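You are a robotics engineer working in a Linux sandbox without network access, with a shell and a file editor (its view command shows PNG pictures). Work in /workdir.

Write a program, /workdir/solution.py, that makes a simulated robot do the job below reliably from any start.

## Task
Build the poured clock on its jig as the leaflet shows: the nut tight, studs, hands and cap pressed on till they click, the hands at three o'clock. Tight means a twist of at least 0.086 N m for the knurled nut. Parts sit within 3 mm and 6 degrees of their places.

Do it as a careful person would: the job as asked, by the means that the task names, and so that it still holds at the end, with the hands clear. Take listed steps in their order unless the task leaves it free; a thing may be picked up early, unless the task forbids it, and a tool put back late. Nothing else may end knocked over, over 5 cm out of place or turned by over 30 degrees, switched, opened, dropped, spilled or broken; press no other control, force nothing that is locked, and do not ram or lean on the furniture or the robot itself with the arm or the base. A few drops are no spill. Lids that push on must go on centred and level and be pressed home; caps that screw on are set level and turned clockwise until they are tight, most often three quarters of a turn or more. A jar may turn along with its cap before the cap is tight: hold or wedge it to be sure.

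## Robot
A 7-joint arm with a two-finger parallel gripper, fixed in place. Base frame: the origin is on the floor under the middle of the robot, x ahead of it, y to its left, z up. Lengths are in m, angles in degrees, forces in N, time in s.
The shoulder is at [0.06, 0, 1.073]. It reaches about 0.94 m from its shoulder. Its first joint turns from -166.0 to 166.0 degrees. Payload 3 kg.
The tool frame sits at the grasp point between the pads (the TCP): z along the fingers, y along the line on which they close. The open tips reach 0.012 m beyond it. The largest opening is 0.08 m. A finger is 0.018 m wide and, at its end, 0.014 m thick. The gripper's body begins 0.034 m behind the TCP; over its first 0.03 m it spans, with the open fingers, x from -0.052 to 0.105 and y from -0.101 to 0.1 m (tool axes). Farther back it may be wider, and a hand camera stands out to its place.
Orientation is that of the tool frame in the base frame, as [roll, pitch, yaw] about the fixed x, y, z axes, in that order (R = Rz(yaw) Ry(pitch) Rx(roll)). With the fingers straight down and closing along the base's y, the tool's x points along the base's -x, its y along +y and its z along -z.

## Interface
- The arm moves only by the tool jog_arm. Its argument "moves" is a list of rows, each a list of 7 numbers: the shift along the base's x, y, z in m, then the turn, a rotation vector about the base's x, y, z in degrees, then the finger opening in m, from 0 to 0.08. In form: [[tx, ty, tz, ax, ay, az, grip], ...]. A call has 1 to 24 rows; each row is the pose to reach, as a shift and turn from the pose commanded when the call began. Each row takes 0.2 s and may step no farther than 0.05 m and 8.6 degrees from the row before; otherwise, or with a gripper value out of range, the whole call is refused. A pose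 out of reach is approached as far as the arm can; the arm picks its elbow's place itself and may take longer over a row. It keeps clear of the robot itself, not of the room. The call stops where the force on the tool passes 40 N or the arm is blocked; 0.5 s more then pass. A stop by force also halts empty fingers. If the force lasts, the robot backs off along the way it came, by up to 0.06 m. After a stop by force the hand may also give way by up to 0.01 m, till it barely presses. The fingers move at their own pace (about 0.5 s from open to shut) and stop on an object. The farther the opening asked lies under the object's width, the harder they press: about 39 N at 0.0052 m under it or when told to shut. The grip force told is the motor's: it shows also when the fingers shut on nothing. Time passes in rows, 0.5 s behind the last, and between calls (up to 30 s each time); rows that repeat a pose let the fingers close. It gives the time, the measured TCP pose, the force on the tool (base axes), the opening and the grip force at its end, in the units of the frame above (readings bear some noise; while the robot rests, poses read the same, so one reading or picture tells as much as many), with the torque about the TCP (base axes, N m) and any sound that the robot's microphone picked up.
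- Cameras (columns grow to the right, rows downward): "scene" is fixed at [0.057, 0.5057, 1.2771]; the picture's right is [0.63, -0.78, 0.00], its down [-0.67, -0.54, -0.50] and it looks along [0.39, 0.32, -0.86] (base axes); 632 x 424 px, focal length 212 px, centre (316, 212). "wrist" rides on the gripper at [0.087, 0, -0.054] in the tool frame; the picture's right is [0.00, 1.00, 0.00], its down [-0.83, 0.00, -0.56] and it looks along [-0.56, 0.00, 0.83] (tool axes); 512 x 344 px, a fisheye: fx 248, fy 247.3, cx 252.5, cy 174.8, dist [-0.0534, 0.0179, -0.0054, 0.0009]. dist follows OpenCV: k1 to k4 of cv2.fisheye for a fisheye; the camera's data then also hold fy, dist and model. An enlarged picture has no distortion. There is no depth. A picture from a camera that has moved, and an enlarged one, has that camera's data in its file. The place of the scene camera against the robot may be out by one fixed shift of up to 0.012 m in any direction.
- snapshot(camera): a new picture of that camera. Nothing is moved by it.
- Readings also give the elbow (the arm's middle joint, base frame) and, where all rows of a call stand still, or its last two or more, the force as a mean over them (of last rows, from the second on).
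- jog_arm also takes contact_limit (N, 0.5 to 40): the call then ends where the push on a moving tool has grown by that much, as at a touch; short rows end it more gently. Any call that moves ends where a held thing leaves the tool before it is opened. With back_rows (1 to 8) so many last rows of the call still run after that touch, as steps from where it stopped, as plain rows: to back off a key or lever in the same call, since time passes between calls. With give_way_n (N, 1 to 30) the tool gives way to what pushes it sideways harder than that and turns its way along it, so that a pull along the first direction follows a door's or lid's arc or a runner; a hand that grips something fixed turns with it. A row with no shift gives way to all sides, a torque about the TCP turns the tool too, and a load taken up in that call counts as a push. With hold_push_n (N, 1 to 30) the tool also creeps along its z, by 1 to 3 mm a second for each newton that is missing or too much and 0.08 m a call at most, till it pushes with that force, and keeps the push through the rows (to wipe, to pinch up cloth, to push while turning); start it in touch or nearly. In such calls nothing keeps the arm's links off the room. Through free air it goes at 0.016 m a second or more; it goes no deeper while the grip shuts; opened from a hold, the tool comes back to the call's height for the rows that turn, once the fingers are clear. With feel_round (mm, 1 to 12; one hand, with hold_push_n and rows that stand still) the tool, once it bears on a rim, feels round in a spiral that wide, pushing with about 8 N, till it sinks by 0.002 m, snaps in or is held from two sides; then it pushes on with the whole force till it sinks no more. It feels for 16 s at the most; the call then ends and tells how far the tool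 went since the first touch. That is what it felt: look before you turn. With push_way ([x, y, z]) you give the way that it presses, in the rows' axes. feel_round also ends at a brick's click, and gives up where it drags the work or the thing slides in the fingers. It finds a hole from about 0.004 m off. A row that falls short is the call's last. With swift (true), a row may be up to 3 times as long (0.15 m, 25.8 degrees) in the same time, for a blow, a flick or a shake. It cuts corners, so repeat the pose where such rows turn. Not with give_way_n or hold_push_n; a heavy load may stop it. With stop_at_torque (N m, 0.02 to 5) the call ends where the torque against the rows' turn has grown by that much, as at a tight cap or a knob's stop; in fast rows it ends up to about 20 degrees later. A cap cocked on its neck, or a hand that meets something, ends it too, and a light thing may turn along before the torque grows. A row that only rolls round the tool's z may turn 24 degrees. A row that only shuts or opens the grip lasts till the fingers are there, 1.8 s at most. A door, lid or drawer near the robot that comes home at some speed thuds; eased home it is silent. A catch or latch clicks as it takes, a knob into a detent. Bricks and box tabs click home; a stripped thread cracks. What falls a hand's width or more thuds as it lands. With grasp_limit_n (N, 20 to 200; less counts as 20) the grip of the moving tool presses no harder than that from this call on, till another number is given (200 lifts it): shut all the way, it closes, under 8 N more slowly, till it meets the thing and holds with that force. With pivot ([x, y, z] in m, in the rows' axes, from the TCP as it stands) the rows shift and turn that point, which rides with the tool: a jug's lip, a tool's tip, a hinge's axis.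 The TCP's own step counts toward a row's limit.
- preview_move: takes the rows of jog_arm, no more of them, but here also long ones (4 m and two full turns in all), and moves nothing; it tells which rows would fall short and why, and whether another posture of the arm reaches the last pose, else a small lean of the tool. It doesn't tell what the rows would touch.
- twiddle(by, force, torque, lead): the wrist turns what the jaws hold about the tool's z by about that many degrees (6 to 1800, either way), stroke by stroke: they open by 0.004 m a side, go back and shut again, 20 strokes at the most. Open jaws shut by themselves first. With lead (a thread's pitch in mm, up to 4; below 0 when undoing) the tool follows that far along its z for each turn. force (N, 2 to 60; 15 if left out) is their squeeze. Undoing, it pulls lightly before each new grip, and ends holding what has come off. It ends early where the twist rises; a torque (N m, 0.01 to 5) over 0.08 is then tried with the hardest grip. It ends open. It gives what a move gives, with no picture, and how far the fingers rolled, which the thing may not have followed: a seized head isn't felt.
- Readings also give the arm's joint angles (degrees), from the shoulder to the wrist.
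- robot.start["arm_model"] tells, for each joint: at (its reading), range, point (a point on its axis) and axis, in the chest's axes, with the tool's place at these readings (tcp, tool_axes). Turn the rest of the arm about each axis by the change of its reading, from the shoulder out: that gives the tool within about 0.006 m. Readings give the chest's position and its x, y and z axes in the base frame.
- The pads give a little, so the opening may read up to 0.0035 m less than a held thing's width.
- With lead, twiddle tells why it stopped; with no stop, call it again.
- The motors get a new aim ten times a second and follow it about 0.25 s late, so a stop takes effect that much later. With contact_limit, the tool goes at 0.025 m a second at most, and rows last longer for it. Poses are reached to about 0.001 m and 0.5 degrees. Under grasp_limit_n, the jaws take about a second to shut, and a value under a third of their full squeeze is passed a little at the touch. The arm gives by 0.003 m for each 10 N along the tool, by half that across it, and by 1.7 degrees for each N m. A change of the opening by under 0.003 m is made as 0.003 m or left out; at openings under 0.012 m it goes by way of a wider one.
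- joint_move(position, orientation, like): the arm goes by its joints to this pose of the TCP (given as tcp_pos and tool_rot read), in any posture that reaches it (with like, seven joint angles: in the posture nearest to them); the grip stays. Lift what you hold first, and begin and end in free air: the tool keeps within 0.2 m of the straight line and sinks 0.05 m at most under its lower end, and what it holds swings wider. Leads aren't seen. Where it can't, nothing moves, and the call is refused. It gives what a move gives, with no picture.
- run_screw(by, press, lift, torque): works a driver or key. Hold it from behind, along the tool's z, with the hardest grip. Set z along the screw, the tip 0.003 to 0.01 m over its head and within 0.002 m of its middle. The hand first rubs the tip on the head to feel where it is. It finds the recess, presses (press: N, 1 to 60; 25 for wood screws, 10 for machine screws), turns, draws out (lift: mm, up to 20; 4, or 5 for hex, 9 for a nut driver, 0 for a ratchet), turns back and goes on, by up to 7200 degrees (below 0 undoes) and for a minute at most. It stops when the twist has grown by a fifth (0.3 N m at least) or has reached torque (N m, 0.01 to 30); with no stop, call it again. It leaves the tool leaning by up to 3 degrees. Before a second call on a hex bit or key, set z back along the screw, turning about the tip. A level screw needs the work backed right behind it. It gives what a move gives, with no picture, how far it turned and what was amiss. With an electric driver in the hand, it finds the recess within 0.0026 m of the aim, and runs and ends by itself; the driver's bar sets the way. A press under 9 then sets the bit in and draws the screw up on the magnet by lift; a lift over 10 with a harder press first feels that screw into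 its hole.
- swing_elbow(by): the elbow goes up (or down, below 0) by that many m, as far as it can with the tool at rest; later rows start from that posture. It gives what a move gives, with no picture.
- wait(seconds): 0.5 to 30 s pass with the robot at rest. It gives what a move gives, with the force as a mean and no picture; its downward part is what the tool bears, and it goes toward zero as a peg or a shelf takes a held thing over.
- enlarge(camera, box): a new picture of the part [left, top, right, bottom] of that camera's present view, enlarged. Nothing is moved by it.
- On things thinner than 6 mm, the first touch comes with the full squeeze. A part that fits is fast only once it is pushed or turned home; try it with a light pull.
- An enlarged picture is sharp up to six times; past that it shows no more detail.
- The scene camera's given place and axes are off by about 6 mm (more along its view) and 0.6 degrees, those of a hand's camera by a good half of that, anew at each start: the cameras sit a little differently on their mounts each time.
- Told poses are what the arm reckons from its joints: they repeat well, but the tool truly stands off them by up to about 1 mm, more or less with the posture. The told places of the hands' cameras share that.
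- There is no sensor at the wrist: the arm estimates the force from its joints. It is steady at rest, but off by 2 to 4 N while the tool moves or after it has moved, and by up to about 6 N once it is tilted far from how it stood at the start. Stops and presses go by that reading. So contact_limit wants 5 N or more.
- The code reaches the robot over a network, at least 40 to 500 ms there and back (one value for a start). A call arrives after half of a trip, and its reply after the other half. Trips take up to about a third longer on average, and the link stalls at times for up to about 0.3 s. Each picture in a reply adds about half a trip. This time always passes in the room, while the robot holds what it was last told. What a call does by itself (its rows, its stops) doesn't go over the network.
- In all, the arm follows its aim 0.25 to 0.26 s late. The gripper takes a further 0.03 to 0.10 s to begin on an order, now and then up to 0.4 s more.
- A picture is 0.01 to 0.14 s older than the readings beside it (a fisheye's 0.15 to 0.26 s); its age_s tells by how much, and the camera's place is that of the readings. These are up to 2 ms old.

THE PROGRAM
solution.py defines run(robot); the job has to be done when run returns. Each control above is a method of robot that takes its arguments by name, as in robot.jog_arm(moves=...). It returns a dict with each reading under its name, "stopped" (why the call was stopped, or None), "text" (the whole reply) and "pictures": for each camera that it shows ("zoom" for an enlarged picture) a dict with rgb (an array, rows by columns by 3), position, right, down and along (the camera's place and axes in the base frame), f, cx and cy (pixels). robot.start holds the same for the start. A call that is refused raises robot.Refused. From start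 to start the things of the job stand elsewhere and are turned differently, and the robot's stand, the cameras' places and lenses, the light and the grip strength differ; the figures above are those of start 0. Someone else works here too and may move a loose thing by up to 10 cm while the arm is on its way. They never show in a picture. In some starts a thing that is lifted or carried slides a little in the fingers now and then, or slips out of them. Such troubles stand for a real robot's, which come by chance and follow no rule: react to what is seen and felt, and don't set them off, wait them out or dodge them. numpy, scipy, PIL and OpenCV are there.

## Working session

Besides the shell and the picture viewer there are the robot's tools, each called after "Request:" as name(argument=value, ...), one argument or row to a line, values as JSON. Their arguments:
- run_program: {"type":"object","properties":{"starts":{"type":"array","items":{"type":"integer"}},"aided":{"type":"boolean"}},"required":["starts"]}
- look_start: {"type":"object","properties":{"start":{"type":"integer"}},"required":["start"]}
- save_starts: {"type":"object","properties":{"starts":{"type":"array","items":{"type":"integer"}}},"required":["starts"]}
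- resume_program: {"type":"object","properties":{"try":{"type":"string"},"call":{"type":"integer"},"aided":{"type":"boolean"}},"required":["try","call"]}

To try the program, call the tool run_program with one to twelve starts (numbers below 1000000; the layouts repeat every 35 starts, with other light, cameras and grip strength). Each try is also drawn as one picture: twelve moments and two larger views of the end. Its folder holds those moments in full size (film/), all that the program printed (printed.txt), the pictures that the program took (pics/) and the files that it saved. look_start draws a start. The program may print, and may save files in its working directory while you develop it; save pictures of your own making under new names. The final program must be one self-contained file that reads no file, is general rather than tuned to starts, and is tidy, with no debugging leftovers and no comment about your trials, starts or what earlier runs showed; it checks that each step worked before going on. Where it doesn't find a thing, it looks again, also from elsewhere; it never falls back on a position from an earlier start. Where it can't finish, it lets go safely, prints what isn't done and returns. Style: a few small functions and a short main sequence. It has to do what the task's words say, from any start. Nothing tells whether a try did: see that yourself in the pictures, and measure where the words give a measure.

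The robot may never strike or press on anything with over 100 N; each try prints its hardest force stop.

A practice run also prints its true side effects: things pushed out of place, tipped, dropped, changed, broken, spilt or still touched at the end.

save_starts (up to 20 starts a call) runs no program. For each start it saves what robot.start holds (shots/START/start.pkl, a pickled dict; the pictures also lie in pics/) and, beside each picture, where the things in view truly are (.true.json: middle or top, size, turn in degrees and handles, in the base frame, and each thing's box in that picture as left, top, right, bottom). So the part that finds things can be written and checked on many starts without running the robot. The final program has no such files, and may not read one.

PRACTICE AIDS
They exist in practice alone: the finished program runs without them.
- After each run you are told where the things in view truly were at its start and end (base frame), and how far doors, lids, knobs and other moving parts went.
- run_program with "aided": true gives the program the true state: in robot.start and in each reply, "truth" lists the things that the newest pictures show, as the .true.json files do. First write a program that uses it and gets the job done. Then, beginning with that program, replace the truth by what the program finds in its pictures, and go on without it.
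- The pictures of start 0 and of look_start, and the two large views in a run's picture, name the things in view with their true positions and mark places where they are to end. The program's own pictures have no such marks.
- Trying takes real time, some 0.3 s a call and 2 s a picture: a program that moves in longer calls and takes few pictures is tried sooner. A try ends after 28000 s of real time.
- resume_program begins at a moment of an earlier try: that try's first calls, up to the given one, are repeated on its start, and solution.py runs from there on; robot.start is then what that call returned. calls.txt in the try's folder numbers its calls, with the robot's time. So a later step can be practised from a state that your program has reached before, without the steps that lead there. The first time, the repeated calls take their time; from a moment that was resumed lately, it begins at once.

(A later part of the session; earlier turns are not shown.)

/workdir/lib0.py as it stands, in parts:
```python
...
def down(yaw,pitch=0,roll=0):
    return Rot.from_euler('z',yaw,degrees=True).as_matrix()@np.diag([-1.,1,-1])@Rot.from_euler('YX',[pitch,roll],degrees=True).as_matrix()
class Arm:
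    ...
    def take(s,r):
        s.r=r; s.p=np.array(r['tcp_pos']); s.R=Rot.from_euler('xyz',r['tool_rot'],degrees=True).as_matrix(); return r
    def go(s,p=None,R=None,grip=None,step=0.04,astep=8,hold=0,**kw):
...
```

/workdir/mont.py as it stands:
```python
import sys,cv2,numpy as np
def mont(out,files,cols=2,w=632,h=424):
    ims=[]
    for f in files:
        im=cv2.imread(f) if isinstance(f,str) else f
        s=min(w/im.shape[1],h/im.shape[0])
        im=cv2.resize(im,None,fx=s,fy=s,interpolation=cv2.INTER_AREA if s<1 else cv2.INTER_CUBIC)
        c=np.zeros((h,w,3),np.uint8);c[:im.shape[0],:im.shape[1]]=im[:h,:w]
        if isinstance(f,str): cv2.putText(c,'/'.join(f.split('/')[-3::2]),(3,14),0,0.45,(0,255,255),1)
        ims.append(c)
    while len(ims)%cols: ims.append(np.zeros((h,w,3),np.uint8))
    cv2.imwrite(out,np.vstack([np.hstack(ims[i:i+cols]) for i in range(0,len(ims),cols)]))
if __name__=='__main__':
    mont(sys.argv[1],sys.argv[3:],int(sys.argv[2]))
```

Request:
run_program(
  starts=[0],
)

```text
start 0: the program ran to its end; ended at 23 s after 19 calls; force stops 0; side effects: none; picture: runs/004_start0/film.png
truly, at the start (base frame, m): clock movement middle [0.196, 0.361, 0.769], turned 120.0 degrees; heart clock face middle [0.145, 0.674, 0.776], turned -61.0 degrees; rubber washer middle [0.422, 0.179, 0.758], turned 131.0 degrees; brass washer middle [0.461, 0.133, 0.758], turned 131.0 degrees; gold hour stud middle [0.373, 0.443, 0.752], turned -68.0 degrees; gold hour stud middle [0.424, 0.426, 0.748], turned -3.0 degrees; gold hour stud middle [0.381, 0.284, 0.755], turned 138.0 degrees; gold hour stud middle [0.406, 0.261, 0.755], turned 138.0 degrees; white hour stud middle [0.411, 0.461, 0.748], turned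 143.0 degrees; white hour stud middle [0.379, 0.33, 0.755], turned 138.0 degrees; white hour stud middle [0.403, 0.308, 0.755], turned 138.0 degrees; white hour stud middle [0.428, 0.286, 0.755], turned 138.0 degrees; white hour stud middle [0.516, 0.438, 0.748], turned -48.0 degrees; white hour stud middle [0.505, 0.496, 0.748], turned -2.0 degrees; white hour stud middle [0.557, 0.446, 0.748], turned 76.0 degrees; white hour stud middle [0.45, 0.311, 0.755], turned 138.0 degrees
truly, at the end (base frame, m): clock movement middle [0.196, 0.361, 0.769], turned 120.0 degrees; heart clock face middle [0.145, 0.674, 0.776], turned -61.0 degrees; rubber washer middle [0.422, 0.179, 0.758], turned 131.0 degrees; brass washer middle [0.461, 0.133, 0.758], turned 131.0 degrees; gold hour stud middle [0.373, 0.443, 0.752], turned -68.0 degrees; gold hour stud middle [0.424, 0.426, 0.748], turned -3.0 degrees; gold hour stud middle [0.381, 0.284, 0.755], turned 138.0 degrees; gold hour stud middle [0.406, 0.261, 0.755], turned 138.0 degrees; white hour stud middle [0.411, 0.461, 0.748], turned 143.0 degrees; white hour stud middle [0.379, 0.33, 0.755], turned 138.0 degrees; white hour stud middle [0.403, 0.308, 0.755], turned 138.0 degrees; white hour stud middle [0.428, 0.286, 0.755], turned 138.0 degrees; white hour stud middle [0.516, 0.438, 0.748], turned -48.0 degrees; white hour stud middle [0.505, 0.496, 0.748], turned -2.0 degrees; white hour stud middle [0.557, 0.446, 0.748], turned 76.0 degrees; white hour stud middle [0.45, 0.311, 0.755], turned 138.0 degrees
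os: [0.2904, 0.4991, 0.9002]
tool_rot: [179.9, 0.0, -134.6]
force: [-1.3, -0.5, -0.4]
moment: [-0.15, -0.14, -0.04]
opening: 0.08
grip_force: 0.0
joint angles: [33.3, 17.2, 31.9, 126.9, -14.3, 39.2, 29.8]
elbow: [0.1699, 0.125, 1.354]
joints allow a turn about the tool's z of: [90.0, -270.0]
chest position: [0.0, 0.0001, 1.0731]
chest axes: [[1.0, 0.0, 0.0], [0.0, 1.0, 0.0], [0.0, 0.0, 1.0]]
taken dict_keys(['stopped', 'text', 'taken', 'pictures'])
2.09 times; it has an f, cx and cy of its own {'position': array([0.2285, 0.4381, 0.9538]), 'right': array([-0.7108,  0.7034,  0.0009]), 'down': array([0.5817, 0.5872, 0.5629]), 'along': array([ 0.3953,  0.4006, -0.8265]), 'f': 517.6, 'cx': 245.4, 'cy': 354.2, 'age_s': 0.203} (512, 512, 3)
0.48 times; it has an f, cx and cy of its own {'position': array([0.2285, 0.4381, 0.9537]), 'right': array([-0.7108,  0.7034,  0.0009]), 'down': array([0.5818, 0.5872, 0.5628]), 'along': array([ 0.3953,  0.4006, -0.8266]), 'f': 119.4, 'cx': 255.8, 'cy': 255.8, 'age_s': 0.194} (512, 512, 3)
2.55 times; it has an f, cx and cy of its own {'position': array([0.2285, 0.4381, 0.9537]), 'right': array([-0.7108,  0.7034,  0.0009]), 'down': array([0.5817, 0.5872, 0.5628]), 'along': array([ 0.3953,  0.4006, -0.8266]), 'f': 631.5, 'cx': -124.5, 'cy': -80.2, 'age_s': 0.224} (512, 512, 3)
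time_s: 9.9
tcp_pos: [0.2904, 0.4992, 0.9002]
tool_rot: [179.9, 0.0, -134.6]
force: [-1.4, -0.4, -0.3]
mean force: [-1.41, -0.46, -0.28]
moment: [-0.17, -0.14, -0.03]
opening: 0.0
grip_force: 29.4
joint angles: [33.3, 17.3, 31.9, 126.9, -14.3, 39.2, 29.8]
elbow: [0.1699, 0.125, 1.354]
joints allow a turn about the tool's z of: [90.0, -270.0]
chest position: [0.0, 0.0001, 1.0731]
chest axes: [[1.0, 0.0, 0.0], [0.0, 1.0, 0.0], [0.0, 0.0, 1.0]]
3.30 times; it has an f, cx and cy of its own {'position': array([0.2285, 0.4381, 0.9537]), 'right': array([-0.7108,  0.7034,  0.0009]), 'down': array([0.5817, 0.5872, 0.5628]), 'along': array([ 0.3953,  0.4006, -0.8266]), 'f': 817.4, 'cx': 240.9, 'cy': -159.4, 'age_s': 0.216} (512, 512, 3)
time_s: 22.2
tcp_pos: [0.1989, 0.36, 0.8509]
tool_rot: [-179.9, 0.0, -134.8]
force: [-0.3, -0.3, -0.2]
moment: [0.17, 0.12, -0.21]
opening: 0.0796
grip_force: 0.0
joint angles: [27.1, 0.7, 41.5, 158.9, -1.6, 20.6, 24.9]
elbow: [0.094, 0.0789, 1.388]
joints allow a turn about the tool's z of: [90.0, -230.0]
chest position: [-0.0001, 0.0001, 1.0731]
chest axes: [[1.0, 0.0001, 0.0001], [-0.0001, 1.0, 0.0001], [-0.0001, -0.0001, 1.0]]
```

```bash
cd /workdir; head -c 3000 runs/004_start0/printed.txt; ls runs/004_start0/pics; cat runs/004_start0/calls.txt; python3 - <<'E'
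from mont import *
import glob
mont('pics/m.png',sorted(glob.glob('runs/004_start0/pics/*.png'))[2:],3,600,480)
E
```

```text
time_s: 3.3
tcp_pos: [0.3002, 0.3998, 1.0]
tool_rot: [-180.0, 0.0, -135.1]
force: [-0.6, -0.1, 0.0]
moment: [-0.05, -0.13, -0.21]
opening: 0.08
grip_force: 0.0
joint angles: [28.1, -9.8, 30.6, 139.5, 6.6, 49.1, 9.2]
elbow: [0.0539, 0.0451, 1.396]
joints allow a turn about the tool's z of: [110.0, -220.0]
chest position: [0.0, 0.0001, 1.0731]
chest axes: [[1.0, 0.0001, 0.0], [-0.0001, 1.0, 0.0001], [0.0, -0.0001, 1.0]] dict_keys(['stopped', 'text', 'time_s', 'tcp_pos', 'tool_rot', 'force', 'moment', 'opening', 'grip_force', 'joint angles', 'elbow', "joints allow a turn about the tool's z of", 'chest position', 'chest axes', 'pictures']) dict_keys([])
time_s: 4.9
tcp_pos: [0.2895, 0.5006, 0.9002]
tool_rot: [-179.9, -0.1, -135.2]
force: [-1.0, -0.1, 0.4]
moment: [-0.03, -0.1, -0.11]
opening: 0.08
grip_force: 0.0
joint angles: [33.6, 17.4, 31.8, 126.6, -14.4, 39.5, 30.5]
elbow: [0.171, 0.1259, 1.3531]
joints allow a turn about the tool's z of: [90.0, -270.0]
chest position: [0.0, 0.0001, 1.0731]
chest axes: [[1.0, 0.0, 0.0], [0.0, 1.0, 0.0], [0.0, 0.0, 1.0]]
time_s: 6.0
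tcp_pos: [0.2904, 0.4991, 0.9002]
tool_rot: [179.9, 0.0, -134.6]
force: [-1.3, -0.5, -0.4]
moment: [-0.15, -0.14, -0.04]
opening: 0.08
grip_force: 0.0
joint angles: [33.3, 17.2, 31.9, 126.9, -14.3, 39.2, 29.8]
elbow: [0.1699, 0.125, 1.354]
joints allow a turn about the tool's z of: [90.0, -270.0]
chest position: [0.0, 0.0001, 1.0731]
chest axes: [[1.0, 0.0, 0.0], [0.0, 1.0, 0.0], [0.0, 0.0, 1.0]]
taken dict_keys(['stopped', 'text', 'taken', 'pictures'])
2.09 times; it has an f, cx and cy of its own {'position': array([0.2285, 0.4381, 0.9538]), 'right': array([-0.7108,  0.7034,  0.0009]), 'down': array([0.5817, 0.5872, 0.5629]), 'along': array([ 0.3953,  0.4006, -0.8265]), 'f': 517.6, 'cx': 245.4, 'cy': 354.2, 'age_s': 0.203} (512, 512, 3)
0.48 times; it has an f, cx and cy of its own {'position': array([0.2285, 0.4381, 0.9537]), 'right': array([-0.7108,  0.7034,  0.0009]), 'down': array([0.5818, 0.5872, 0.5628]), 'along': array([ 0.3953,  0.4006, -0.8266]), 'f': 119.4, 'cx': 255.8, 'cy': 255.8, 'age_s': 0.194} (512, 512, 3)
2.55 times; it has an f, cx and cy of its own {'position': array([0.2285, 0.4381, 0.9537]), 'right': array([-0.7108,  0.7034,  0.0009]), 'down': array([0.5817, 0.5872, 0.5628]), 'along': array([ 0.3953,  0.4006, -0.8266]), 'f': 631.5, 'cx': -124.5, 'cy': -80.2, 'age_s': 0.224} (512, 512, 3)
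time_s: 9.9
tcp_pos: [0.2904, 0.4992, 0.9002]
tool_rot: [179.9, 0.0, -134.6]
force: [-1.4, -0.4, -0.3]
mean force: [-1.41, -0.46, -0.28]
moment: [-0.17, -0.14, -0.03]
opening: 0.0
grip_force: 29.4
joint angles: [33.3, 17.3, 31.9, 126.9, -14.3, 39.2, 29.8]
elbow: [0.1699, 0.125, 1.354]
joints allow a turn about the tool's z of: [90.0, -270.0]
chest position: [0.0, 0.0001, 1.0731]
chest axes: [[1.0, 0.0, 0.0], [0.0, 1.0, 0.0], [0.0, 0.0, 1.0]]
3.30 times; it has an f, cx and cy of its own {'position': array([0.2285, 0.4381, 0.9537]), 'right': array([-0.7108,  0.7034,  0.0009]), 'd000_scene.json
000_scene.png
000_wrist.json
000_wrist.png
005_wrist.json
005_wrist.png
006_zoom.json
006_zoom.png
007_zoom.json
007_zoom.png
008_zoom.json
008_zoom.png
010_wrist.json
010_wrist.png
011_zoom.json
011_zoom.png
012_zoom.json
012_zoom.png
015_wrist.json
015_wrist.png
018_wrist.json
018_wrist.png
020_wrist.json
020_wrist.png
023_wrist.json
023_wrist.png
1 3.3 s jog_arm
2 4.9 s jog_arm
3 6.0 s jog_arm
4 6.3 s snapshot
5 6.8 s enlarge
6 7.3 s enlarge
7 7.9 s enlarge
8 9.9 s jog_arm
9 10.2 s snapshot
10 10.7 s enlarge
11 11.2 s enlarge
12 13.4 s jog_arm
13 13.8 s snapshot
14 17.2 s jog_arm
15 17.5 s snapshot
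16 19.1 s jog_arm
17 19.4 s snapshot
18 22.2 s jog_arm
19 22.5 s snapshot
```

View /workdir/pics/m.png

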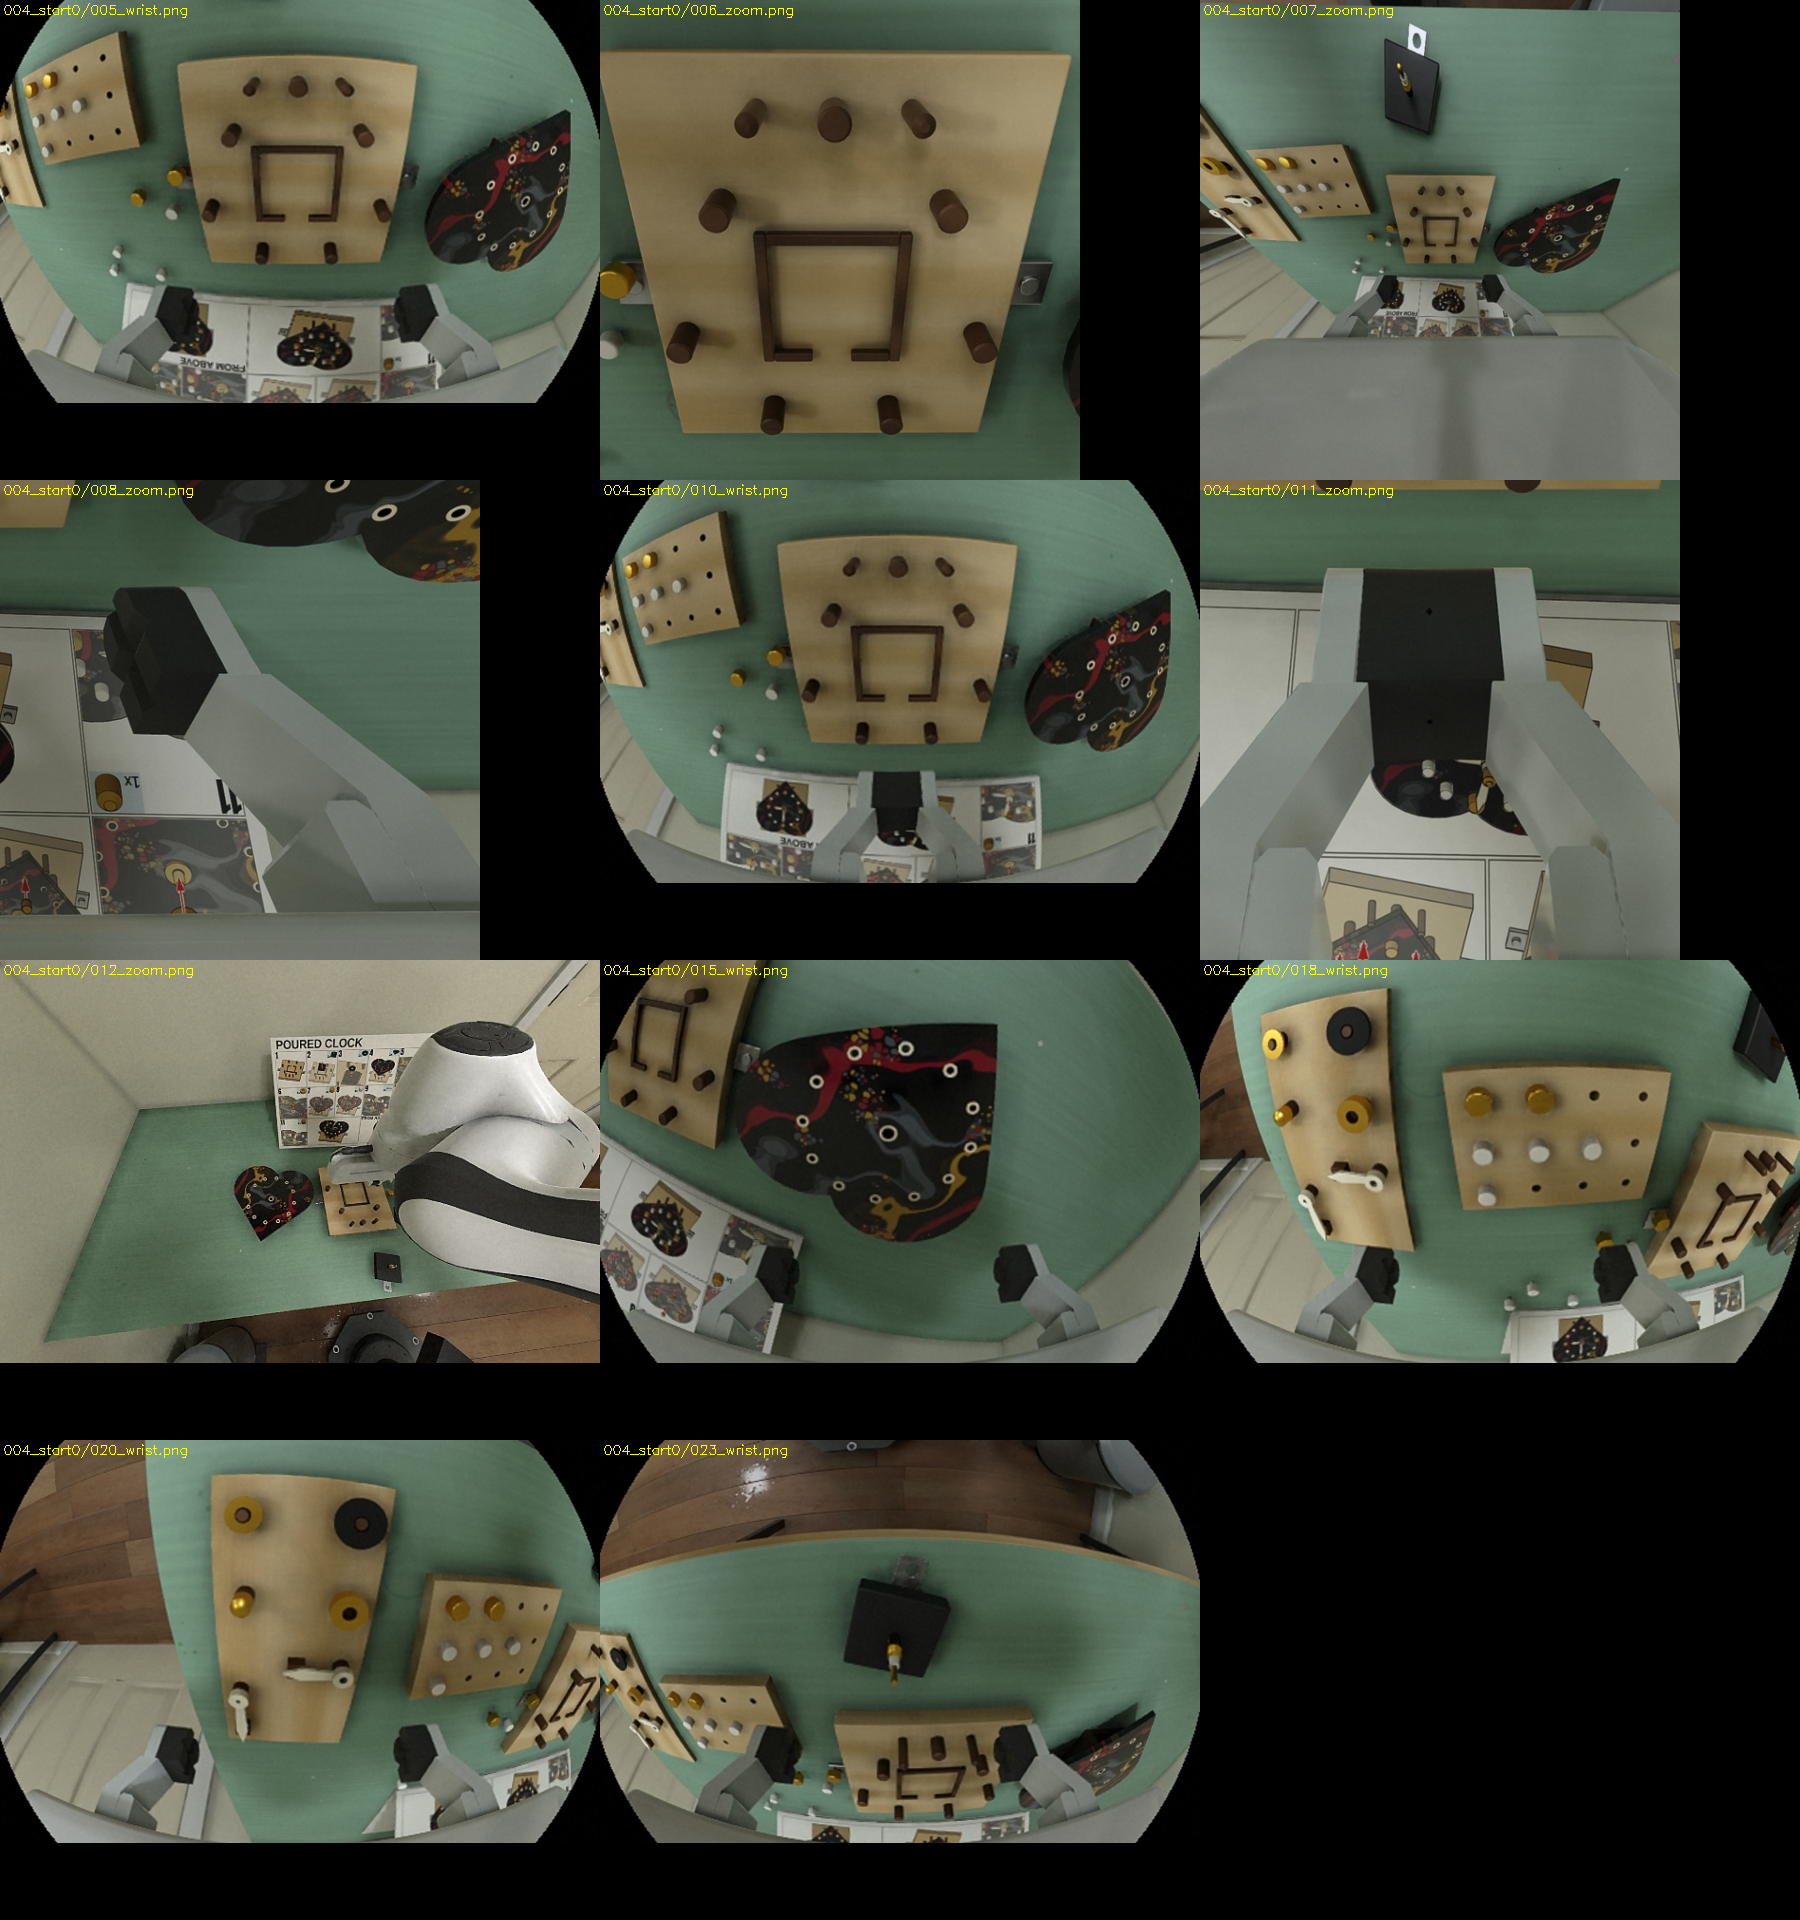

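```bash
cd /workdir; cat lib0.py > solution.py; cat >> solution.py <<'E'
def run(robot):
    a=Arm(robot)
    a.go([0.29,0.50,0.92],down(45))
    cmd=np.array([0.29,0.50,0.92]); 
    def mv(d,n=1,rot=(0,0,0),hold=0,**kw):
        nonlocal cmd
        d=np.array(d)*1e-3; p0=a.p.copy()
        rows=[[*(d*k/n),*(np.array(rot)*k/n),0.08] for k in range(1,n+1)]; rows+=[rows[-1]]*hold
        r=a.take(robot.jog_arm(moves=[[float(x) for x in q] for q in rows],**kw))
        cmd=cmd+d
        print(d*1e3,n,hold,'moved',((a.p-p0)*1e3).round(1),'err',((a.p-cmd)*1e3).round(1),Rot.from_matrix(a.R@down(45).T).as_rotvec(degrees=True).round(2),r['force'],r['time_s'])
    mv([0,0,0]);mv([0,0,0]);mv([0,0,0],hold=3)
    for i in range(4): mv([0.3,0,0])
    for i in range(4): mv([-0.3,0,0])
    for i in range(3): mv([0,1,0])
    for i in range(3): mv([0,-1,0])
    for i in range(2):
        mv([0,0,-20]);mv([0,0,20])
    for i in range(2):
        mv([0,0,-20],5);mv([0,0,20],5)
    for i in range(4): mv([0,0,-5],2)
    for i in range(4): mv([0,0,-2],2)
    mv([0.3,0,-2],2);mv([-0.3,0,-2],2);mv([0,0.3,-2],2);mv([0,-0.3,-2],2)
    mv([0,0,-10],2,contact_limit=6);mv([0,0,-10],2,contact_limit=6)
    mv([0,0,40],2);mv([30,0,0],2);mv([-30,0,0],2);mv([30,0,0],10);mv([-30,0,0],10)
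    print(robot.preview_move(moves=[[0,0,0,0,-70,0,0.08]]))
    print(robot.preview_move(moves=[[1,0,0,0,0,0,0.08]]))
E
```

```text
(no output)
```

Request:
run_program(
  starts=[0],
  aided=true,
)

```text
start 0: the program ran to its end; ended at 61 s after 47 calls; force stops 0; side effects: none; picture: runs/005_start0/film.png
truly, at the start (base frame, m): clock movement middle [0.196, 0.361, 0.769], turned 120.0 degrees; heart clock face middle [0.145, 0.674, 0.776], turned -61.0 degrees; rubber washer middle [0.422, 0.179, 0.758], turned 131.0 degrees; brass washer middle [0.461, 0.133, 0.758], turned 131.0 degrees; gold hour stud middle [0.373, 0.443, 0.752], turned -68.0 degrees; gold hour stud middle [0.424, 0.426, 0.748], turned -3.0 degrees; gold hour stud middle [0.381, 0.284, 0.755], turned 138.0 degrees; gold hour stud middle [0.406, 0.261, 0.755], turned 138.0 degrees; white hour stud middle [0.411, 0.461, 0.748], turned 143.0 degrees; white hour stud middle [0.379, 0.33, 0.755], turned 138.0 degrees; white hour stud middle [0.403, 0.308, 0.755], turned 138.0 degrees; white hour stud middle [0.428, 0.286, 0.755], turned 138.0 degrees; white hour stud middle [0.516, 0.438, 0.748], turned -48.0 degrees; white hour stud middle [0.505, 0.496, 0.748], turned -2.0 degrees; white hour stud middle [0.557, 0.446, 0.748], turned 76.0 degrees; white hour stud middle [0.45, 0.311, 0.755], turned 138.0 degrees
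truly, at the end (base frame, m): clock movement middle [0.196, 0.361, 0.769], turned 120.0 degrees; heart clock face middle [0.145, 0.674, 0.776], turned -61.0 degrees; gold hour stud middle [0.373, 0.443, 0.752], turned -68.0 degrees; gold hour stud middle [0.424, 0.426, 0.748], turned -3.0 degrees; gold hour stud middle [0.381, 0.284, 0.755], turned 138.0 degrees; gold hour stud middle [0.406, 0.261, 0.755], turned 138.0 degrees; white hour stud middle [0.411, 0.461, 0.748], turned 143.0 degrees; white hour stud middle [0.379, 0.33, 0.755], turned 138.0 degrees; white hour stud middle [0.403, 0.308, 0.755], turned 138.0 degrees; white hour stud middle [0.428, 0.286, 0.755], turned 138.0 degrees; white hour stud middle [0.516, 0.438, 0.748], turned -48.0 degrees; white hour stud middle [0.505, 0.496, 0.748], turned -2.0 degrees; white hour stud middle [0.557, 0.446, 0.748], turned 76.0 degrees; white hour stud middle [0.45, 0.311, 0.755], turned 138.0 degrees; knurled nut middle [0.46, 0.211, 0.761], turned 131.0 degrees; hour hand middle [0.505, 0.235, 0.76], turned -49.0 degrees
hort': 'row 1 (row 1: the arm is stretched; short by 0.597 m and 0.0 degrees; no clear posture reaches the last pose from here)', 'truth': [{'name': 'clock movement', 'centre': [0.196, 0.361, 0.769], 'size': [0.056, 0.076, 0.058], 'yaw': 120.0, 'tilt': 0, 'foot_top_z': [0.74, 0.798]}, {'name': 'heart clock face', 'centre': [0.145, 0.674, 0.776], 'size': [0.213, 0.195, 0.008], 'yaw': -61.0, 'tilt': 0, 'foot_top_z': [0.772, 0.78]}, {'name': 'rubber washer', 'centre': [0.422, 0.179, 0.758], 'size': [0.028, 0.028, 0.003], 'yaw': 131.0, 'tilt': 0, 'foot_top_z': [0.757, 0.76]}, {'name': 'brass washer', 'centre': [0.461, 0.133, 0.758], 'size': [0.02, 0.02, 0.002], 'yaw': 131.0, 'tilt': 0, 'foot_top_z':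 [0.757, 0.759]}, {'name': 'gold hour stud', 'centre': [0.373, 0.443, 0.752], 'size': [0.015, 0.015, 0.016], 'yaw': -68.0, 'tilt': 0, 'foot_top_z': [0.744, 0.76]}, {'name': 'gold hour stud', 'centre': [0.424, 0.426, 0.748], 'size': [0.015, 0.015, 0.016], 'yaw': -3.0, 'tilt': 0, 'foot_top_z': [0.74, 0.756]}, {'name': 'gold hour stud', 'centre': [0.381, 0.284, 0.755], 'size': [0.015, 0.015, 0.016], 'yaw': 138.0, 'tilt': 0, 'foot_top_z': [0.747, 0.763]}, {'name': 'gold hour stud', 'centre': [0.406, 0.261, 0.755], 'size': [0.015, 0.015, 0.016], 'yaw': 138.0, 'tilt': 0, 'foot_top_z': [0.747, 0.763]}, {'name': 'white hour stud', 'centre': [0.411, 0.461, 0.748], 'size': [0.012, 0.012, 0.016], 'yaw': 143.0, 'tilt': 0, 'foot_top_z': [0.74, 0.756]}, {'name': 'white hour stud', 'centre': [0.379, 0.33, 0.755], 'size': [0.012, 0.012, 0.016], 'yaw': 138.0, 'tilt': 0, 'foot_top_z': [0.747, 0.763]}, {'name': 'white hour stud', 'centre': [0.403, 0.308, 0.755], 'size': [0.012, 0.012, 0.016], 'yaw': 138.0, 'tilt': 0, 'foot_top_z': [0.747, 0.763]}, {'name': 'white hour stud', 'centre': [0.428, 0.286, 0.755], 'size': [0.012, 0.012, 0.016], 'yaw': 138.0, 'tilt': 0, 'foot_top_z': [0.747, 0.763]}, {'name': 'white hour stud', 'centre': [0.516, 0.438, 0.748], 'size': [0.012, 0.012, 0.016], 'yaw': -48.0, 'tilt': 0, 'foot_top_z': [0.74, 0.756]}, {'name': 'white hour stud', 'centre': [0.505, 0.496, 0.748], 'size': [0.012, 0.012, 0.016], 'yaw': -2.0, 'tilt': 0, 'foot_top_z': [0.74, 0.756]}, {'name': 'white hour stud', 'centre': [0.557, 0.446, 0.748], 'size': [0.012, 0.012, 0.016], 'yaw': 76.0, 'tilt': 0, 'foot_top_z': [0.74, 0.756]}, {'name': 'white hour stud', 'centre': [0.45, 0.311, 0.755], 'size': [0.012, 0.012, 0.016], 'yaw': 138.0, 'tilt': 0, 'foot_top_z': [0.747, 0.763]}], 'pictures': {}}
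```

```bash
cd /workdir; cat $(ls -d runs/* | tail -1)/printed.txt | cut -c1-900
```

```text
[0. 0. 0.] 1 0 moved [-0.8  1.  -0.1] err [-0.2  0.1  0.4] [ 0.07 -0.07  0.2 ] [-0.5, -0.9, 0.5] 6.3
[0. 0. 0.] 1 0 moved [ 0.   0.  -0.1] err [-0.2  0.1  0.3] [ 0.07 -0.07  0.2 ] [-0.8, -0.9, 0.6] 7.3
[0. 0. 0.] 1 3 moved [0.  0.  0.1] err [-0.2  0.1  0.4] [ 0.07 -0.07  0.2 ] [-0.6, -1.0, 0.5] 9.0
[0.3 0.  0. ] 1 0 moved [0. 0. 0.] err [-0.5  0.1  0.4] [ 0.07 -0.07  0.2 ] [-0.6, -0.9, 0.6] 10.0
[0.3 0.  0. ] 1 0 moved [0. 0. 0.] err [-0.8  0.1  0.4] [ 0.07 -0.07  0.2 ] [-0.8, -0.9, 0.6] 11.1
[0.3 0.  0. ] 1 0 moved [ 1.7 -0.1  0. ] err [0.6 0.  0.4] [ 0.07 -0.07  0.2 ] [-0.4, -1.0, 0.3] 12.1
[0.3 0.  0. ] 1 0 moved [-0.2  0.   0. ] err [0.1 0.  0.4] [ 0.07 -0.07  0.2 ] [-0.6, -1.1, 0.3] 13.1
[-0.3  0.   0. ] 1 0 moved [0. 0. 0.] err [0.4 0.  0.4] [ 0.07 -0.07  0.2 ] [-0.6, -1.1, 0.3] 14.1
[-0.3  0.   0. ] 1 0 moved [0. 0. 0.] err [0.7 0.  0.4] [ 0.07 -0.07  0.2 ] [-0.5, -1.1, 0.3] 15.1
[-0.3  0.   0. ] 1 0 moved [-1.5  0.1  0.2] err [-0.5  0.1  0.6] [ 0.07 -0.07  0.2 ] [0.0, -0.4, 0.5] 16.1
[-0.3  0.   0. ] 1 0 moved [0.1 0.  0. ] err [-0.1  0.1  0.6] [ 0.07 -0.07  0.2 ] [0.1, -0.3, 0.6] 17.1
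[0. 1. 0.] 1 0 moved [ 0.3  1.4 -0.2] err [0.2 0.5 0.4] [ 0.07 -0.07  0.2 ] [-0.2, -0.2, 0.6] 18.1
[0. 1. 0.] 1 0 moved [-0.8  0.4 -0.7] err [-0.6 -0.1 -0.3] [ 0.07 -0.07  0.2 ] [-0.5, -0.1, 0.1] 19.1
[0. 1. 0.] 1 0 moved [ 0.8  0.6 -0.2] err [ 0.2 -0.5 -0.5] [ 0.07 -0.07  0.2 ] [-0.8, -0.2, 0.3] 20.2
[ 0. -1.  0.] 1 0 moved [0.  0.  0.1] err [ 0.2  0.5 -0.4] [ 0.07 -0.07  0.2 ] [-0.8, -0.2, 0.3] 21.2
[ 0. -1.  0.] 1 0 moved [ 0.2 -1.5  0.1] err [ 0.4  0.  -0.3] [0.14 0.   0.2 ] [-0.4, -0.3, -0.3] 22.2
[ 0. -1.  0.] 1 0 moved [-0.2 -1.4  0. ] err [ 0.2 -0.4 -0.3] [0.14 0.   0.2 ] [-0.4, -0.4, 0.0] 23.2
[  0.   0. -20.] 1 0 moved [ -0.5   0.2 -18.9] err [-0.3 -0.2  0.8] [ 0.07 -0.07  0.3 ] [-0.3, -1.6, -0.1] 24.2
[ 0.  0. 20.] 1 0 moved [ 0.1 -0.4 19.5] err [-0.2 -0.6  0.3] [0.14 0.   0.2 ] [-1.3, -1.1, -1.7] 25.2
[  0.   0. -20.] 1 0 moved [ -0.4   0.2 -20.3] err [-0.6 -0.4  0. ] [ 0.07 -0.07  0.3 ] [-1.0, -1.2, -0.1] 26.2
[ 0.  0. 20.] 1 0 moved [ 0.8  0.  19.4] err [ 0.2 -0.4 -0.6] [0.14 0.   0.2 ] [-0.4, -0.2, -0.2] 27.3
[  0.   0. -20.] 5 0 moved [ -0.3   0.3 -19.5] err [-0.1 -0.1 -0.1] [ 0.07 -0.07  0.2 ] [-0.4, 0.0, -0.5] 29.1
[ 0.  0. 20.] 5 0 moved [-0.1  0.  20.2] err [-0.2 -0.1  0.1] [0.14 0.   0.2 ] [-1.0, -0.3, -0.4] 30.9
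[  0.   0. -20.] 5 0 moved [  0.1   0.1 -20. ] err [-0.1  0.   0.1] [ 0.07 -0.07  0.2 ] [-0.4, 0.8, 0.3] 32.8
[ 0.  0. 20.] 5 0 moved [ 0.4  0.3 19.4] err [ 0.3  0.3 -0.5] [ 0.07 -0.07  0.2 ] [-1.0, -1.3, -0.4] 34.6
[ 0.  0. -5.] 2 0 moved [-0.2  0.  -4.3] err [0.1 0.3 0.2] [ 0.07 -0.07  0.2 ] [-1.2, -0.7, -0.1] 35.8
[ 0.  0. -5.] 2 0 moved [-0.2 -0.1 -5.4] err [-0.1  0.2 -0.2] [-0.  -0.   0.2] [-0.4, -0.5, -0.6] 37.0
[ 0.  0. -5.] 2 0 moved [ 0.3  0.2 -4.3] err [0.2 0.4 0.5] [ 0.07 -0.07  0.2 ] [0.3, 0.7, 0.0] 38.2
[ 0.  0. -5.] 2 0 moved [-0.2 -0.4 -5.5] err [0. 0. 0.] [ 0.07 -0.07  0.2 ] [0.2, 0.2, 0.6] 39.4
[ 0.  0. -2.] 2 0 moved [ 0.1 -0.1 -2.3] err [ 0.1 -0.1 -0.3] [ 0.07 -0.07  0.2 ] [-0.5, 0.5, 0.2] 40.6
[ 0.  0. -2.] 2 0 moved [ 0.   0.1 -2.1] err [ 0.1  0.  -0.4] [-0.  -0.   0.2] [-1.1, -0.1, 0.4] 41.8
[ 0.  0. -2.] 2 0 moved [ 0.1  0.  -1.2] err [0.2 0.  0.4] [ 0.07 -0.07  0.2 ] [-1.4, -0.1, 0.6] 43.0
[ 0.  0. -2.] 2 0 moved [ 0.  -0.1 -2.3] err [ 0.2 -0.1  0.1] [ 0.07 -0.07  0.2 ] [-1.7, -0.7, 0.4] 44.2
[ 0.3  0.  -2. ] 2 0 moved [ 0.2  0.2 -2. ] err [0.1 0.1 0.1] [ 0.07 -0.07  0.2 ] [-1.5, -0.8, -0.2] 45.4
[-0.3  0.  -2. ] 2 0 moved [-0.4 -0.6 -2.2] err [ 0.  -0.5 -0.1] [ 0.07 -0.07  0.2 ] [-0.8, -0.8, 0.2] 46.6
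[ 0.   0.3 -2. ] 2 0 moved [-0.2  1.3 -2.3] err [-0.2  0.5 -0.4] [ 0.07 -0.07  0.2 ] [-0.8, -1.1, 0.0] 47.9
[ 0.  -0.3 -2. ] 2 0 moved [ 0.1 -0.4 -1.6] err [-0.1  0.4  0. ] [ 0.07 -0.07  0.2 ] [-1.0, -0.8, 0.1] 49.1
[  0.   0. -10.] 2 0 moved [ 0.1  0.1 -9.8] err [0.  0.5 0.2] [ 0.07 -0.07  0.2 ] [-0.3, -0.5, -0.3] 50.3
[  0.   0. -10.] 2 0 moved [  0.3  -0.3 -10.3] err [ 0.3  0.2 -0.1] [ 0.07 -0.07  0.2 ] [0.0, 0.3, -1.1] 51.5
[ 0.  0. 40.] 2 0 moved [-0.3 -0.3 40.1] err [ 0.  -0.1  0. ] [0.14 0.   0.2 ] [-0.9, -0.6, -0.6] 52.7
[30.  0.  0.] 2 0 moved [30.1 -0.2 -0.3] err [ 0.1 -0.3 -0.3] [0.07 0.07 0.2 ] [0.1, 0.2, 0.0] 53.9
[-30.   0.   0.] 2 0 moved [-30.    0.5   0.3] err [0.1 0.2 0. ] [ 0.07 -0.07  0.2 ] [1.0, -0.3, 0.0] 55.1
[30.  0.  0.] 10 0 moved [29.9 -0.7 -0.2] err [ 0.  -0.5 -0.2] [0.14 0.   0.2 ] [-0.5, 0.7, 0.2] 57.9
[-30.   0.   0.] 10 0 moved [-30.2   0.4   0.4] err [-0.2 -0.1  0.2] [ 0.07 -0.07  0.2 ] [0.5, 0.1, -0.1] 60.8
{'stopped': None, 'text': 'every row is in reach', 'every row is in reach': '', 'truth': [{'name': 'clock movement', 'centre': [0.196, 0.361, 0.769], 'size': [0.056, 0.076, 0.058], 'yaw': 120.0, 'tilt': 0, 'foot_top_z': [0.74, 0.798]}, {'name': 'heart clock face', 'centre': [0.145, 0.674, 0.776], 'size': [0.213, 0.195, 0.008], 'yaw': -61.0, 'tilt': 0, 'foot_top_z': [0.772, 0.78]}, {'name': 'rubber washer', 'centre': [0.422, 0.179, 0.758], 'size': [0.028, 0.028, 0.003], 'yaw': 131.0, 'tilt': 0, 'foot_top_z': [0.757, 0.76]}, {'name': 'brass washer', 'centre': [0.461, 0.133, 0.758], 'size': [0.02, 0.02, 0.002], 'yaw': 131.0, 'tilt': 0, 'foot_top_z': [0.757, 0.759]}, {'name': 'gold hour stud', 'centre': [0.373, 0.443, 0.752], 'size': [0.015, 0.015, 0.016], 'yaw': -68.0, 'tilt': 0, 'foot_top_z': [0.744, 0.76]}, {'name': 'gold hour stud', 'centre':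 [0.424, 0.426, 0.748], 'size': [0.015, 0.015,
{'stopped': None, 'text': 'would fall short: row 1 (row 1: the arm is stretched; short by 0.597 m and 0.0 degrees; no clear posture reaches the last pose from here)', 'would fall short': 'row 1 (row 1: the arm is stretched; short by 0.597 m and 0.0 degrees; no clear posture reaches the last pose from here)', 'truth': [{'name': 'clock movement', 'centre': [0.196, 0.361, 0.769], 'size': [0.056, 0.076, 0.058], 'yaw': 120.0, 'tilt': 0, 'foot_top_z': [0.74, 0.798]}, {'name': 'heart clock face', 'centre': [0.145, 0.674, 0.776], 'size': [0.213, 0.195, 0.008], 'yaw': -61.0, 'tilt': 0, 'foot_top_z': [0.772, 0.78]}, {'name': 'rubber washer', 'centre': [0.422, 0.179, 0.758], 'size': [0.028, 0.028, 0.003], 'yaw': 131.0, 'tilt': 0, 'foot_top_z': [0.757, 0.76]}, {'name': 'brass washer', 'centre': [0.461, 0.133, 0.758], 'size': [0.02, 0.02, 0.002], 'yaw': 131.0, 'tilt': 0, 'foot_top_z': [0.757, 0.759]}
```

```bash
cd /workdir; cat > lib0.py <<'E'
import numpy as np, cv2, pickle
from scipy.spatial.transform import Rotation as Rot
np.set_printoptions(precision=4,suppress=True,linewidth=200)
def down(yaw,pitch=0,roll=0):
    return Rot.from_euler('z',yaw,degrees=True).as_matrix()@np.diag([-1.,1,-1])@Rot.from_euler('YX',[pitch,roll],degrees=True).as_matrix()
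CAMR=np.array([[0,-0.8284,-0.5602],[1,0,0],[0,-0.5602,0.8284]]); CAMP=np.array([0.087,0,-0.054])
class Arm:
    def __init__(s,robot):
        s.robot=robot; s.take(robot.start); s.sync(); s.grip=robot.start['opening']; s.log=[]; s.w=robot.start['pictures']['wrist']
    def sync(s): s.cp,s.cR=s.p.copy(),s.R.copy()
    def take(s,r):
        s.r=r; s.p=np.array(r['tcp_pos']); s.R=Rot.from_euler('xyz',r['tool_rot'],degrees=True).as_matrix(); return r
    def path(s,poses,**kw):
        for i in range(0,len(poses),24):
            ch=poses[i:i+24]
            rows=[[*(p-s.cp),*Rot.from_matrix(R@s.cR.T).as_rotvec(degrees=True),g] for p,R,g in ch]
            r=s.take(s.robot.jog_arm(moves=[[float(x) for x in q] for q in rows],**kw))
            s.cp,s.cR,s.grip=ch[-1]
            if r['stopped'] or np.linalg.norm(s.cp-s.p)>0.01:
                print('STOP',r['stopped'],s.p,s.cp); s.sync(); break
        return r
    def go(s,p=None,R=None,grip=None,step=0.04,astep=8,hold=0,**kw):
        p=s.cp if p is None else np.array(p,float); R=s.cR if R is None else R
        if grip is None: grip=s.grip
        d=p-s.cp; a=Rot.from_matrix(R@s.cR.T).as_rotvec()
        n=max(1,int(np.ceil(max(np.linalg.norm(d)/step,np.degrees(np.linalg.norm(a))/astep))))
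        poses=[(s.cp+d*k/n,Rot.from_rotvec(a*k/n).as_matrix()@s.cR,grip) for k in range(1,n+1)]
        return s.path(poses+[poses[-1]]*hold,**kw)
    def rec(s,r,tag):
        c=list(r['pictures'].values())[0]; c=dict(c,tag=tag,tp=s.p.copy(),tR=s.R.copy(),opening=s.r['opening'],q=s.r['joint angles'],truth=r.get('truth')); s.log.append(c); return c
    def snap(s,cam='wrist',tag=''):
        return s.rec(s.robot.snapshot(camera=cam),tag)
    def zoom(s,box,cam='wrist',tag=''):
        return s.rec(s.robot.enlarge(camera=cam,box=[int(b) for b in box]),tag)
    def at(s,X,rad,tag=''):
        v=CAMR.T@(s.R.T@(np.array(X)-s.p)-CAMP); th=np.arctan2(np.hypot(v[0],v[1]),v[2]); td=th*(1-0.0534*th**2+0.0179*th**4-0.0054*th**6)
        uv=np.array([252.5,174.8])+248*td*v[:2]/np.hypot(v[0],v[1]); h=max(12,248*rad/np.linalg.norm(v))
        return s.zoom([max(0,uv[0]-h),max(0,uv[1]-h),min(512,uv[0]+h),min(344,uv[1]+h)],tag=tag)
    def sat(s,X,rad,tag=''):
        c=s.robot.start['pictures']['scene']; v=np.array([c['right'],c['down'],c['along']])@(np.array(X)-c['position']); uv=np.array([c['cx'],c['cy']])+c['f']*v[:2]/v[2]; h=c['f']*rad/v[2]
        return s.zoom([max(0,uv[0]-h*1.49),max(0,uv[1]-h),min(632,uv[0]+h*1.49),min(424,uv[1]+h)],'scene',tag=tag)
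    def view(s,X,yaw,h,ahead):
        "camera h above X and X ahead of the camera by ahead"
        hd=np.array([np.cos(np.radians(yaw)),np.sin(np.radians(yaw)),0])
        return s.go(np.array(X)+hd*(0.087-ahead)+[0,0,h-0.054],down(yaw),hold=1)
    def save(s): pickle.dump(s.log,open('log.pkl','wb'))
def ray(c,uv):
    return np.array(c['along'])+np.array(c['right'])*(uv[0]-c['cx'])/c['f']+np.array(c['down'])*(uv[1]-c['cy'])/c['f']
def hit(c,uv,z):
    d=ray(c,uv);p=np.array(c['position']);return p+d*(z-p[2])/d[2]
E
cat lib0.py > solution.py; cat >> solution.py <<'E'
def run(robot):
    a=Arm(robot)
    H=[0.145,0.674,0.78]; J=[0.308,0.516,0.765]
    a.go([0.25,0.5,1.0],down(45))
    for yaw,h,ah in [(-20,0.2,0.05),(45,0.2,0.0),(45,0.2,0.12),(45,0.13,0.05),(110,0.2,0.05),(170,0.2,0.05),(220,0.2,0.05)]:
        a.view(H,yaw,h,ah); a.at(H,0.085,'H')
    a.at(H,0.13,'Hall')
    for yaw,h,ah in [(220,0.2,0.05),(135,0.2,0.08),(45,0.22,0.0),(45,0.15,0.13),(-45,0.2,0.08)]:
        a.view(J,yaw,h,ah); a.at(J,0.11,'J')
    for g in (0.08,0.05,0.02,0.0):
        a.go(grip=g,hold=3); 
        a.at(a.p+a.R@[0,g/2+0.005,0],0.018,'F')
        if g>0.03: a.at(a.p+a.R@[0,-g/2-0.005,0],0.018,'F')
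    a.go(grip=0.08)
    M=np.array([0.196,0.361,0.769])
    a.view(M,45,0.16,0.02); a.at(M,0.05,'M')
    a.view(M,45,0.09,0.12); a.at(M,0.05,'M'); a.at(M+[0,0.005,0.008],0.025,'M')
    a.view(M,135,0.12,0.12); a.at(M,0.05,'M')
    a.go(a.cp+[0,0,0.08])
    S=[0.516,0.438,0.748]
    a.view(S,45,0.15,0.0); a.at(S,0.015,'S')
    a.view(S,45,0.08,0.12); a.at(S,0.015,'S')
    a.go(a.cp+[0,0,0.05])
    K=[0.403,0.308,0.755]
    a.view(K,45,0.13,0.02); a.at(K,0.08,'K')
    a.view(K,45,0.09,0.1); a.at(K,0.06,'K')
    for X in ([0.4415,0.156,0.76],[0.479,0.189,0.76],[0.505,0.235,0.76],[0.57,0.22,0.76]):
        a.view(X,41,0.12,0.0); a.at(X,0.045,'P')
        a.view(X,41,0.09,0.11); a.at(X,0.045,'P')
    a.save()
E
```

```text
(no output)
```

Request:
run_program(
  starts=[0],
  aided=true,
)

```text
start 0: the program ran to its end; ended at 96 s after 70 calls; force stops 0; side effects: none; picture: runs/006_start0/film.png
truly, at the start (base frame, m): clock movement middle [0.196, 0.361, 0.769], turned 120.0 degrees; heart clock face middle [0.145, 0.674, 0.776], turned -61.0 degrees; rubber washer middle [0.422, 0.179, 0.758], turned 131.0 degrees; brass washer middle [0.461, 0.133, 0.758], turned 131.0 degrees; gold hour stud middle [0.373, 0.443, 0.752], turned -68.0 degrees; gold hour stud middle [0.424, 0.426, 0.748], turned -3.0 degrees; gold hour stud middle [0.381, 0.284, 0.755], turned 138.0 degrees; gold hour stud middle [0.406, 0.261, 0.755], turned 138.0 degrees; white hour stud middle [0.411, 0.461, 0.748], turned 143.0 degrees; white hour stud middle [0.379, 0.33, 0.755], turned 138.0 degrees; white hour stud middle [0.403, 0.308, 0.755], turned 138.0 degrees; white hour stud middle [0.428, 0.286, 0.755], turned 138.0 degrees; white hour stud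 middle [0.516, 0.438, 0.748], turned -48.0 degrees; white hour stud middle [0.505, 0.496, 0.748], turned -2.0 degrees; white hour stud middle [0.557, 0.446, 0.748], turned 76.0 degrees; white hour stud middle [0.45, 0.311, 0.755], turned 138.0 degrees
truly, at the end (base frame, m): clock movement middle [0.196, 0.361, 0.769], turned 120.0 degrees; heart clock face middle [0.145, 0.674, 0.776], turned -61.0 degrees; rubber washer middle [0.422, 0.179, 0.758], turned 131.0 degrees; brass washer middle [0.461, 0.133, 0.758], turned 131.0 degrees; gold hour stud middle [0.373, 0.443, 0.752], turned -68.0 degrees; gold hour stud middle [0.424, 0.426, 0.748], turned -3.0 degrees; gold hour stud middle [0.381, 0.284, 0.755], turned 138.0 degrees; gold hour stud middle [0.406, 0.261, 0.755], turned 138.0 degrees; white hour stud middle [0.411, 0.461, 0.748], turned 143.0 degrees; white hour stud middle [0.379, 0.33, 0.755], turned 138.0 degrees; white hour stud middle [0.403, 0.308, 0.755], turned 138.0 degrees; white hour stud middle [0.428, 0.286, 0.755], turned 138.0 degrees; white hour stud middle [0.516, 0.438, 0.748], turned -48.0 degrees; white hour stud middle [0.505, 0.496, 0.748], turned -2.0 degrees; white hour stud middle [0.45, 0.311, 0.755], turned 138.0 degrees; knurled nut middle [0.46, 0.211, 0.761], turned 131.0 degrees
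```

```bash
cd /workdir; cat > show.py <<'E'
import sys,pickle,glob
from mont import *
run=sys.argv[1]; 
if run=='last': run=sorted(glob.glob('runs/*'))[-1]
else: run=glob.glob(f'runs/{run}*')[0]
L=pickle.load(open(run+'/log.pkl','rb'))
idx=eval(sys.argv[2]) if len(sys.argv)>2 else range(len(L))
ims=[]
for i in idx:
    im=L[i]['rgb'][:,:,::-1].copy(); cv2.putText(im,f"{i} {L[i]['tag']} f{L[i]['f']:.0f}",(3,16),0,0.6,(0,255,255),1); ims.append(im)
cols=int(sys.argv[3]) if len(sys.argv)>3 else 3
sz=int(sys.argv[4]) if len(sys.argv)>4 else 512
mont('pics/m.png',ims,cols,sz,sz if len(sys.argv)<6 else int(sys.argv[5]))
print(len(L),[(i,c['tag']) for i,c in enumerate(L)])
E
python3 show.py last "range(19,35)" 4 480
```

```text
35 [(0, 'H'), (1, 'H'), (2, 'H'), (3, 'H'), (4, 'H'), (5, 'H'), (6, 'H'), (7, 'Hall'), (8, 'J'), (9, 'J'), (10, 'J'), (11, 'J'), (12, 'J'), (13, 'F'), (14, 'F'), (15, 'F'), (16, 'F'), (17, 'F'), (18, 'F'), (19, 'M'), (20, 'M'), (21, 'M'), (22, 'M'), (23, 'S'), (24, 'S'), (25, 'K'), (26, 'K'), (27, 'P'), (28, 'P'), (29, 'P'), (30, 'P'), (31, 'P'), (32, 'P'), (33, 'P'), (34, 'P')]
```

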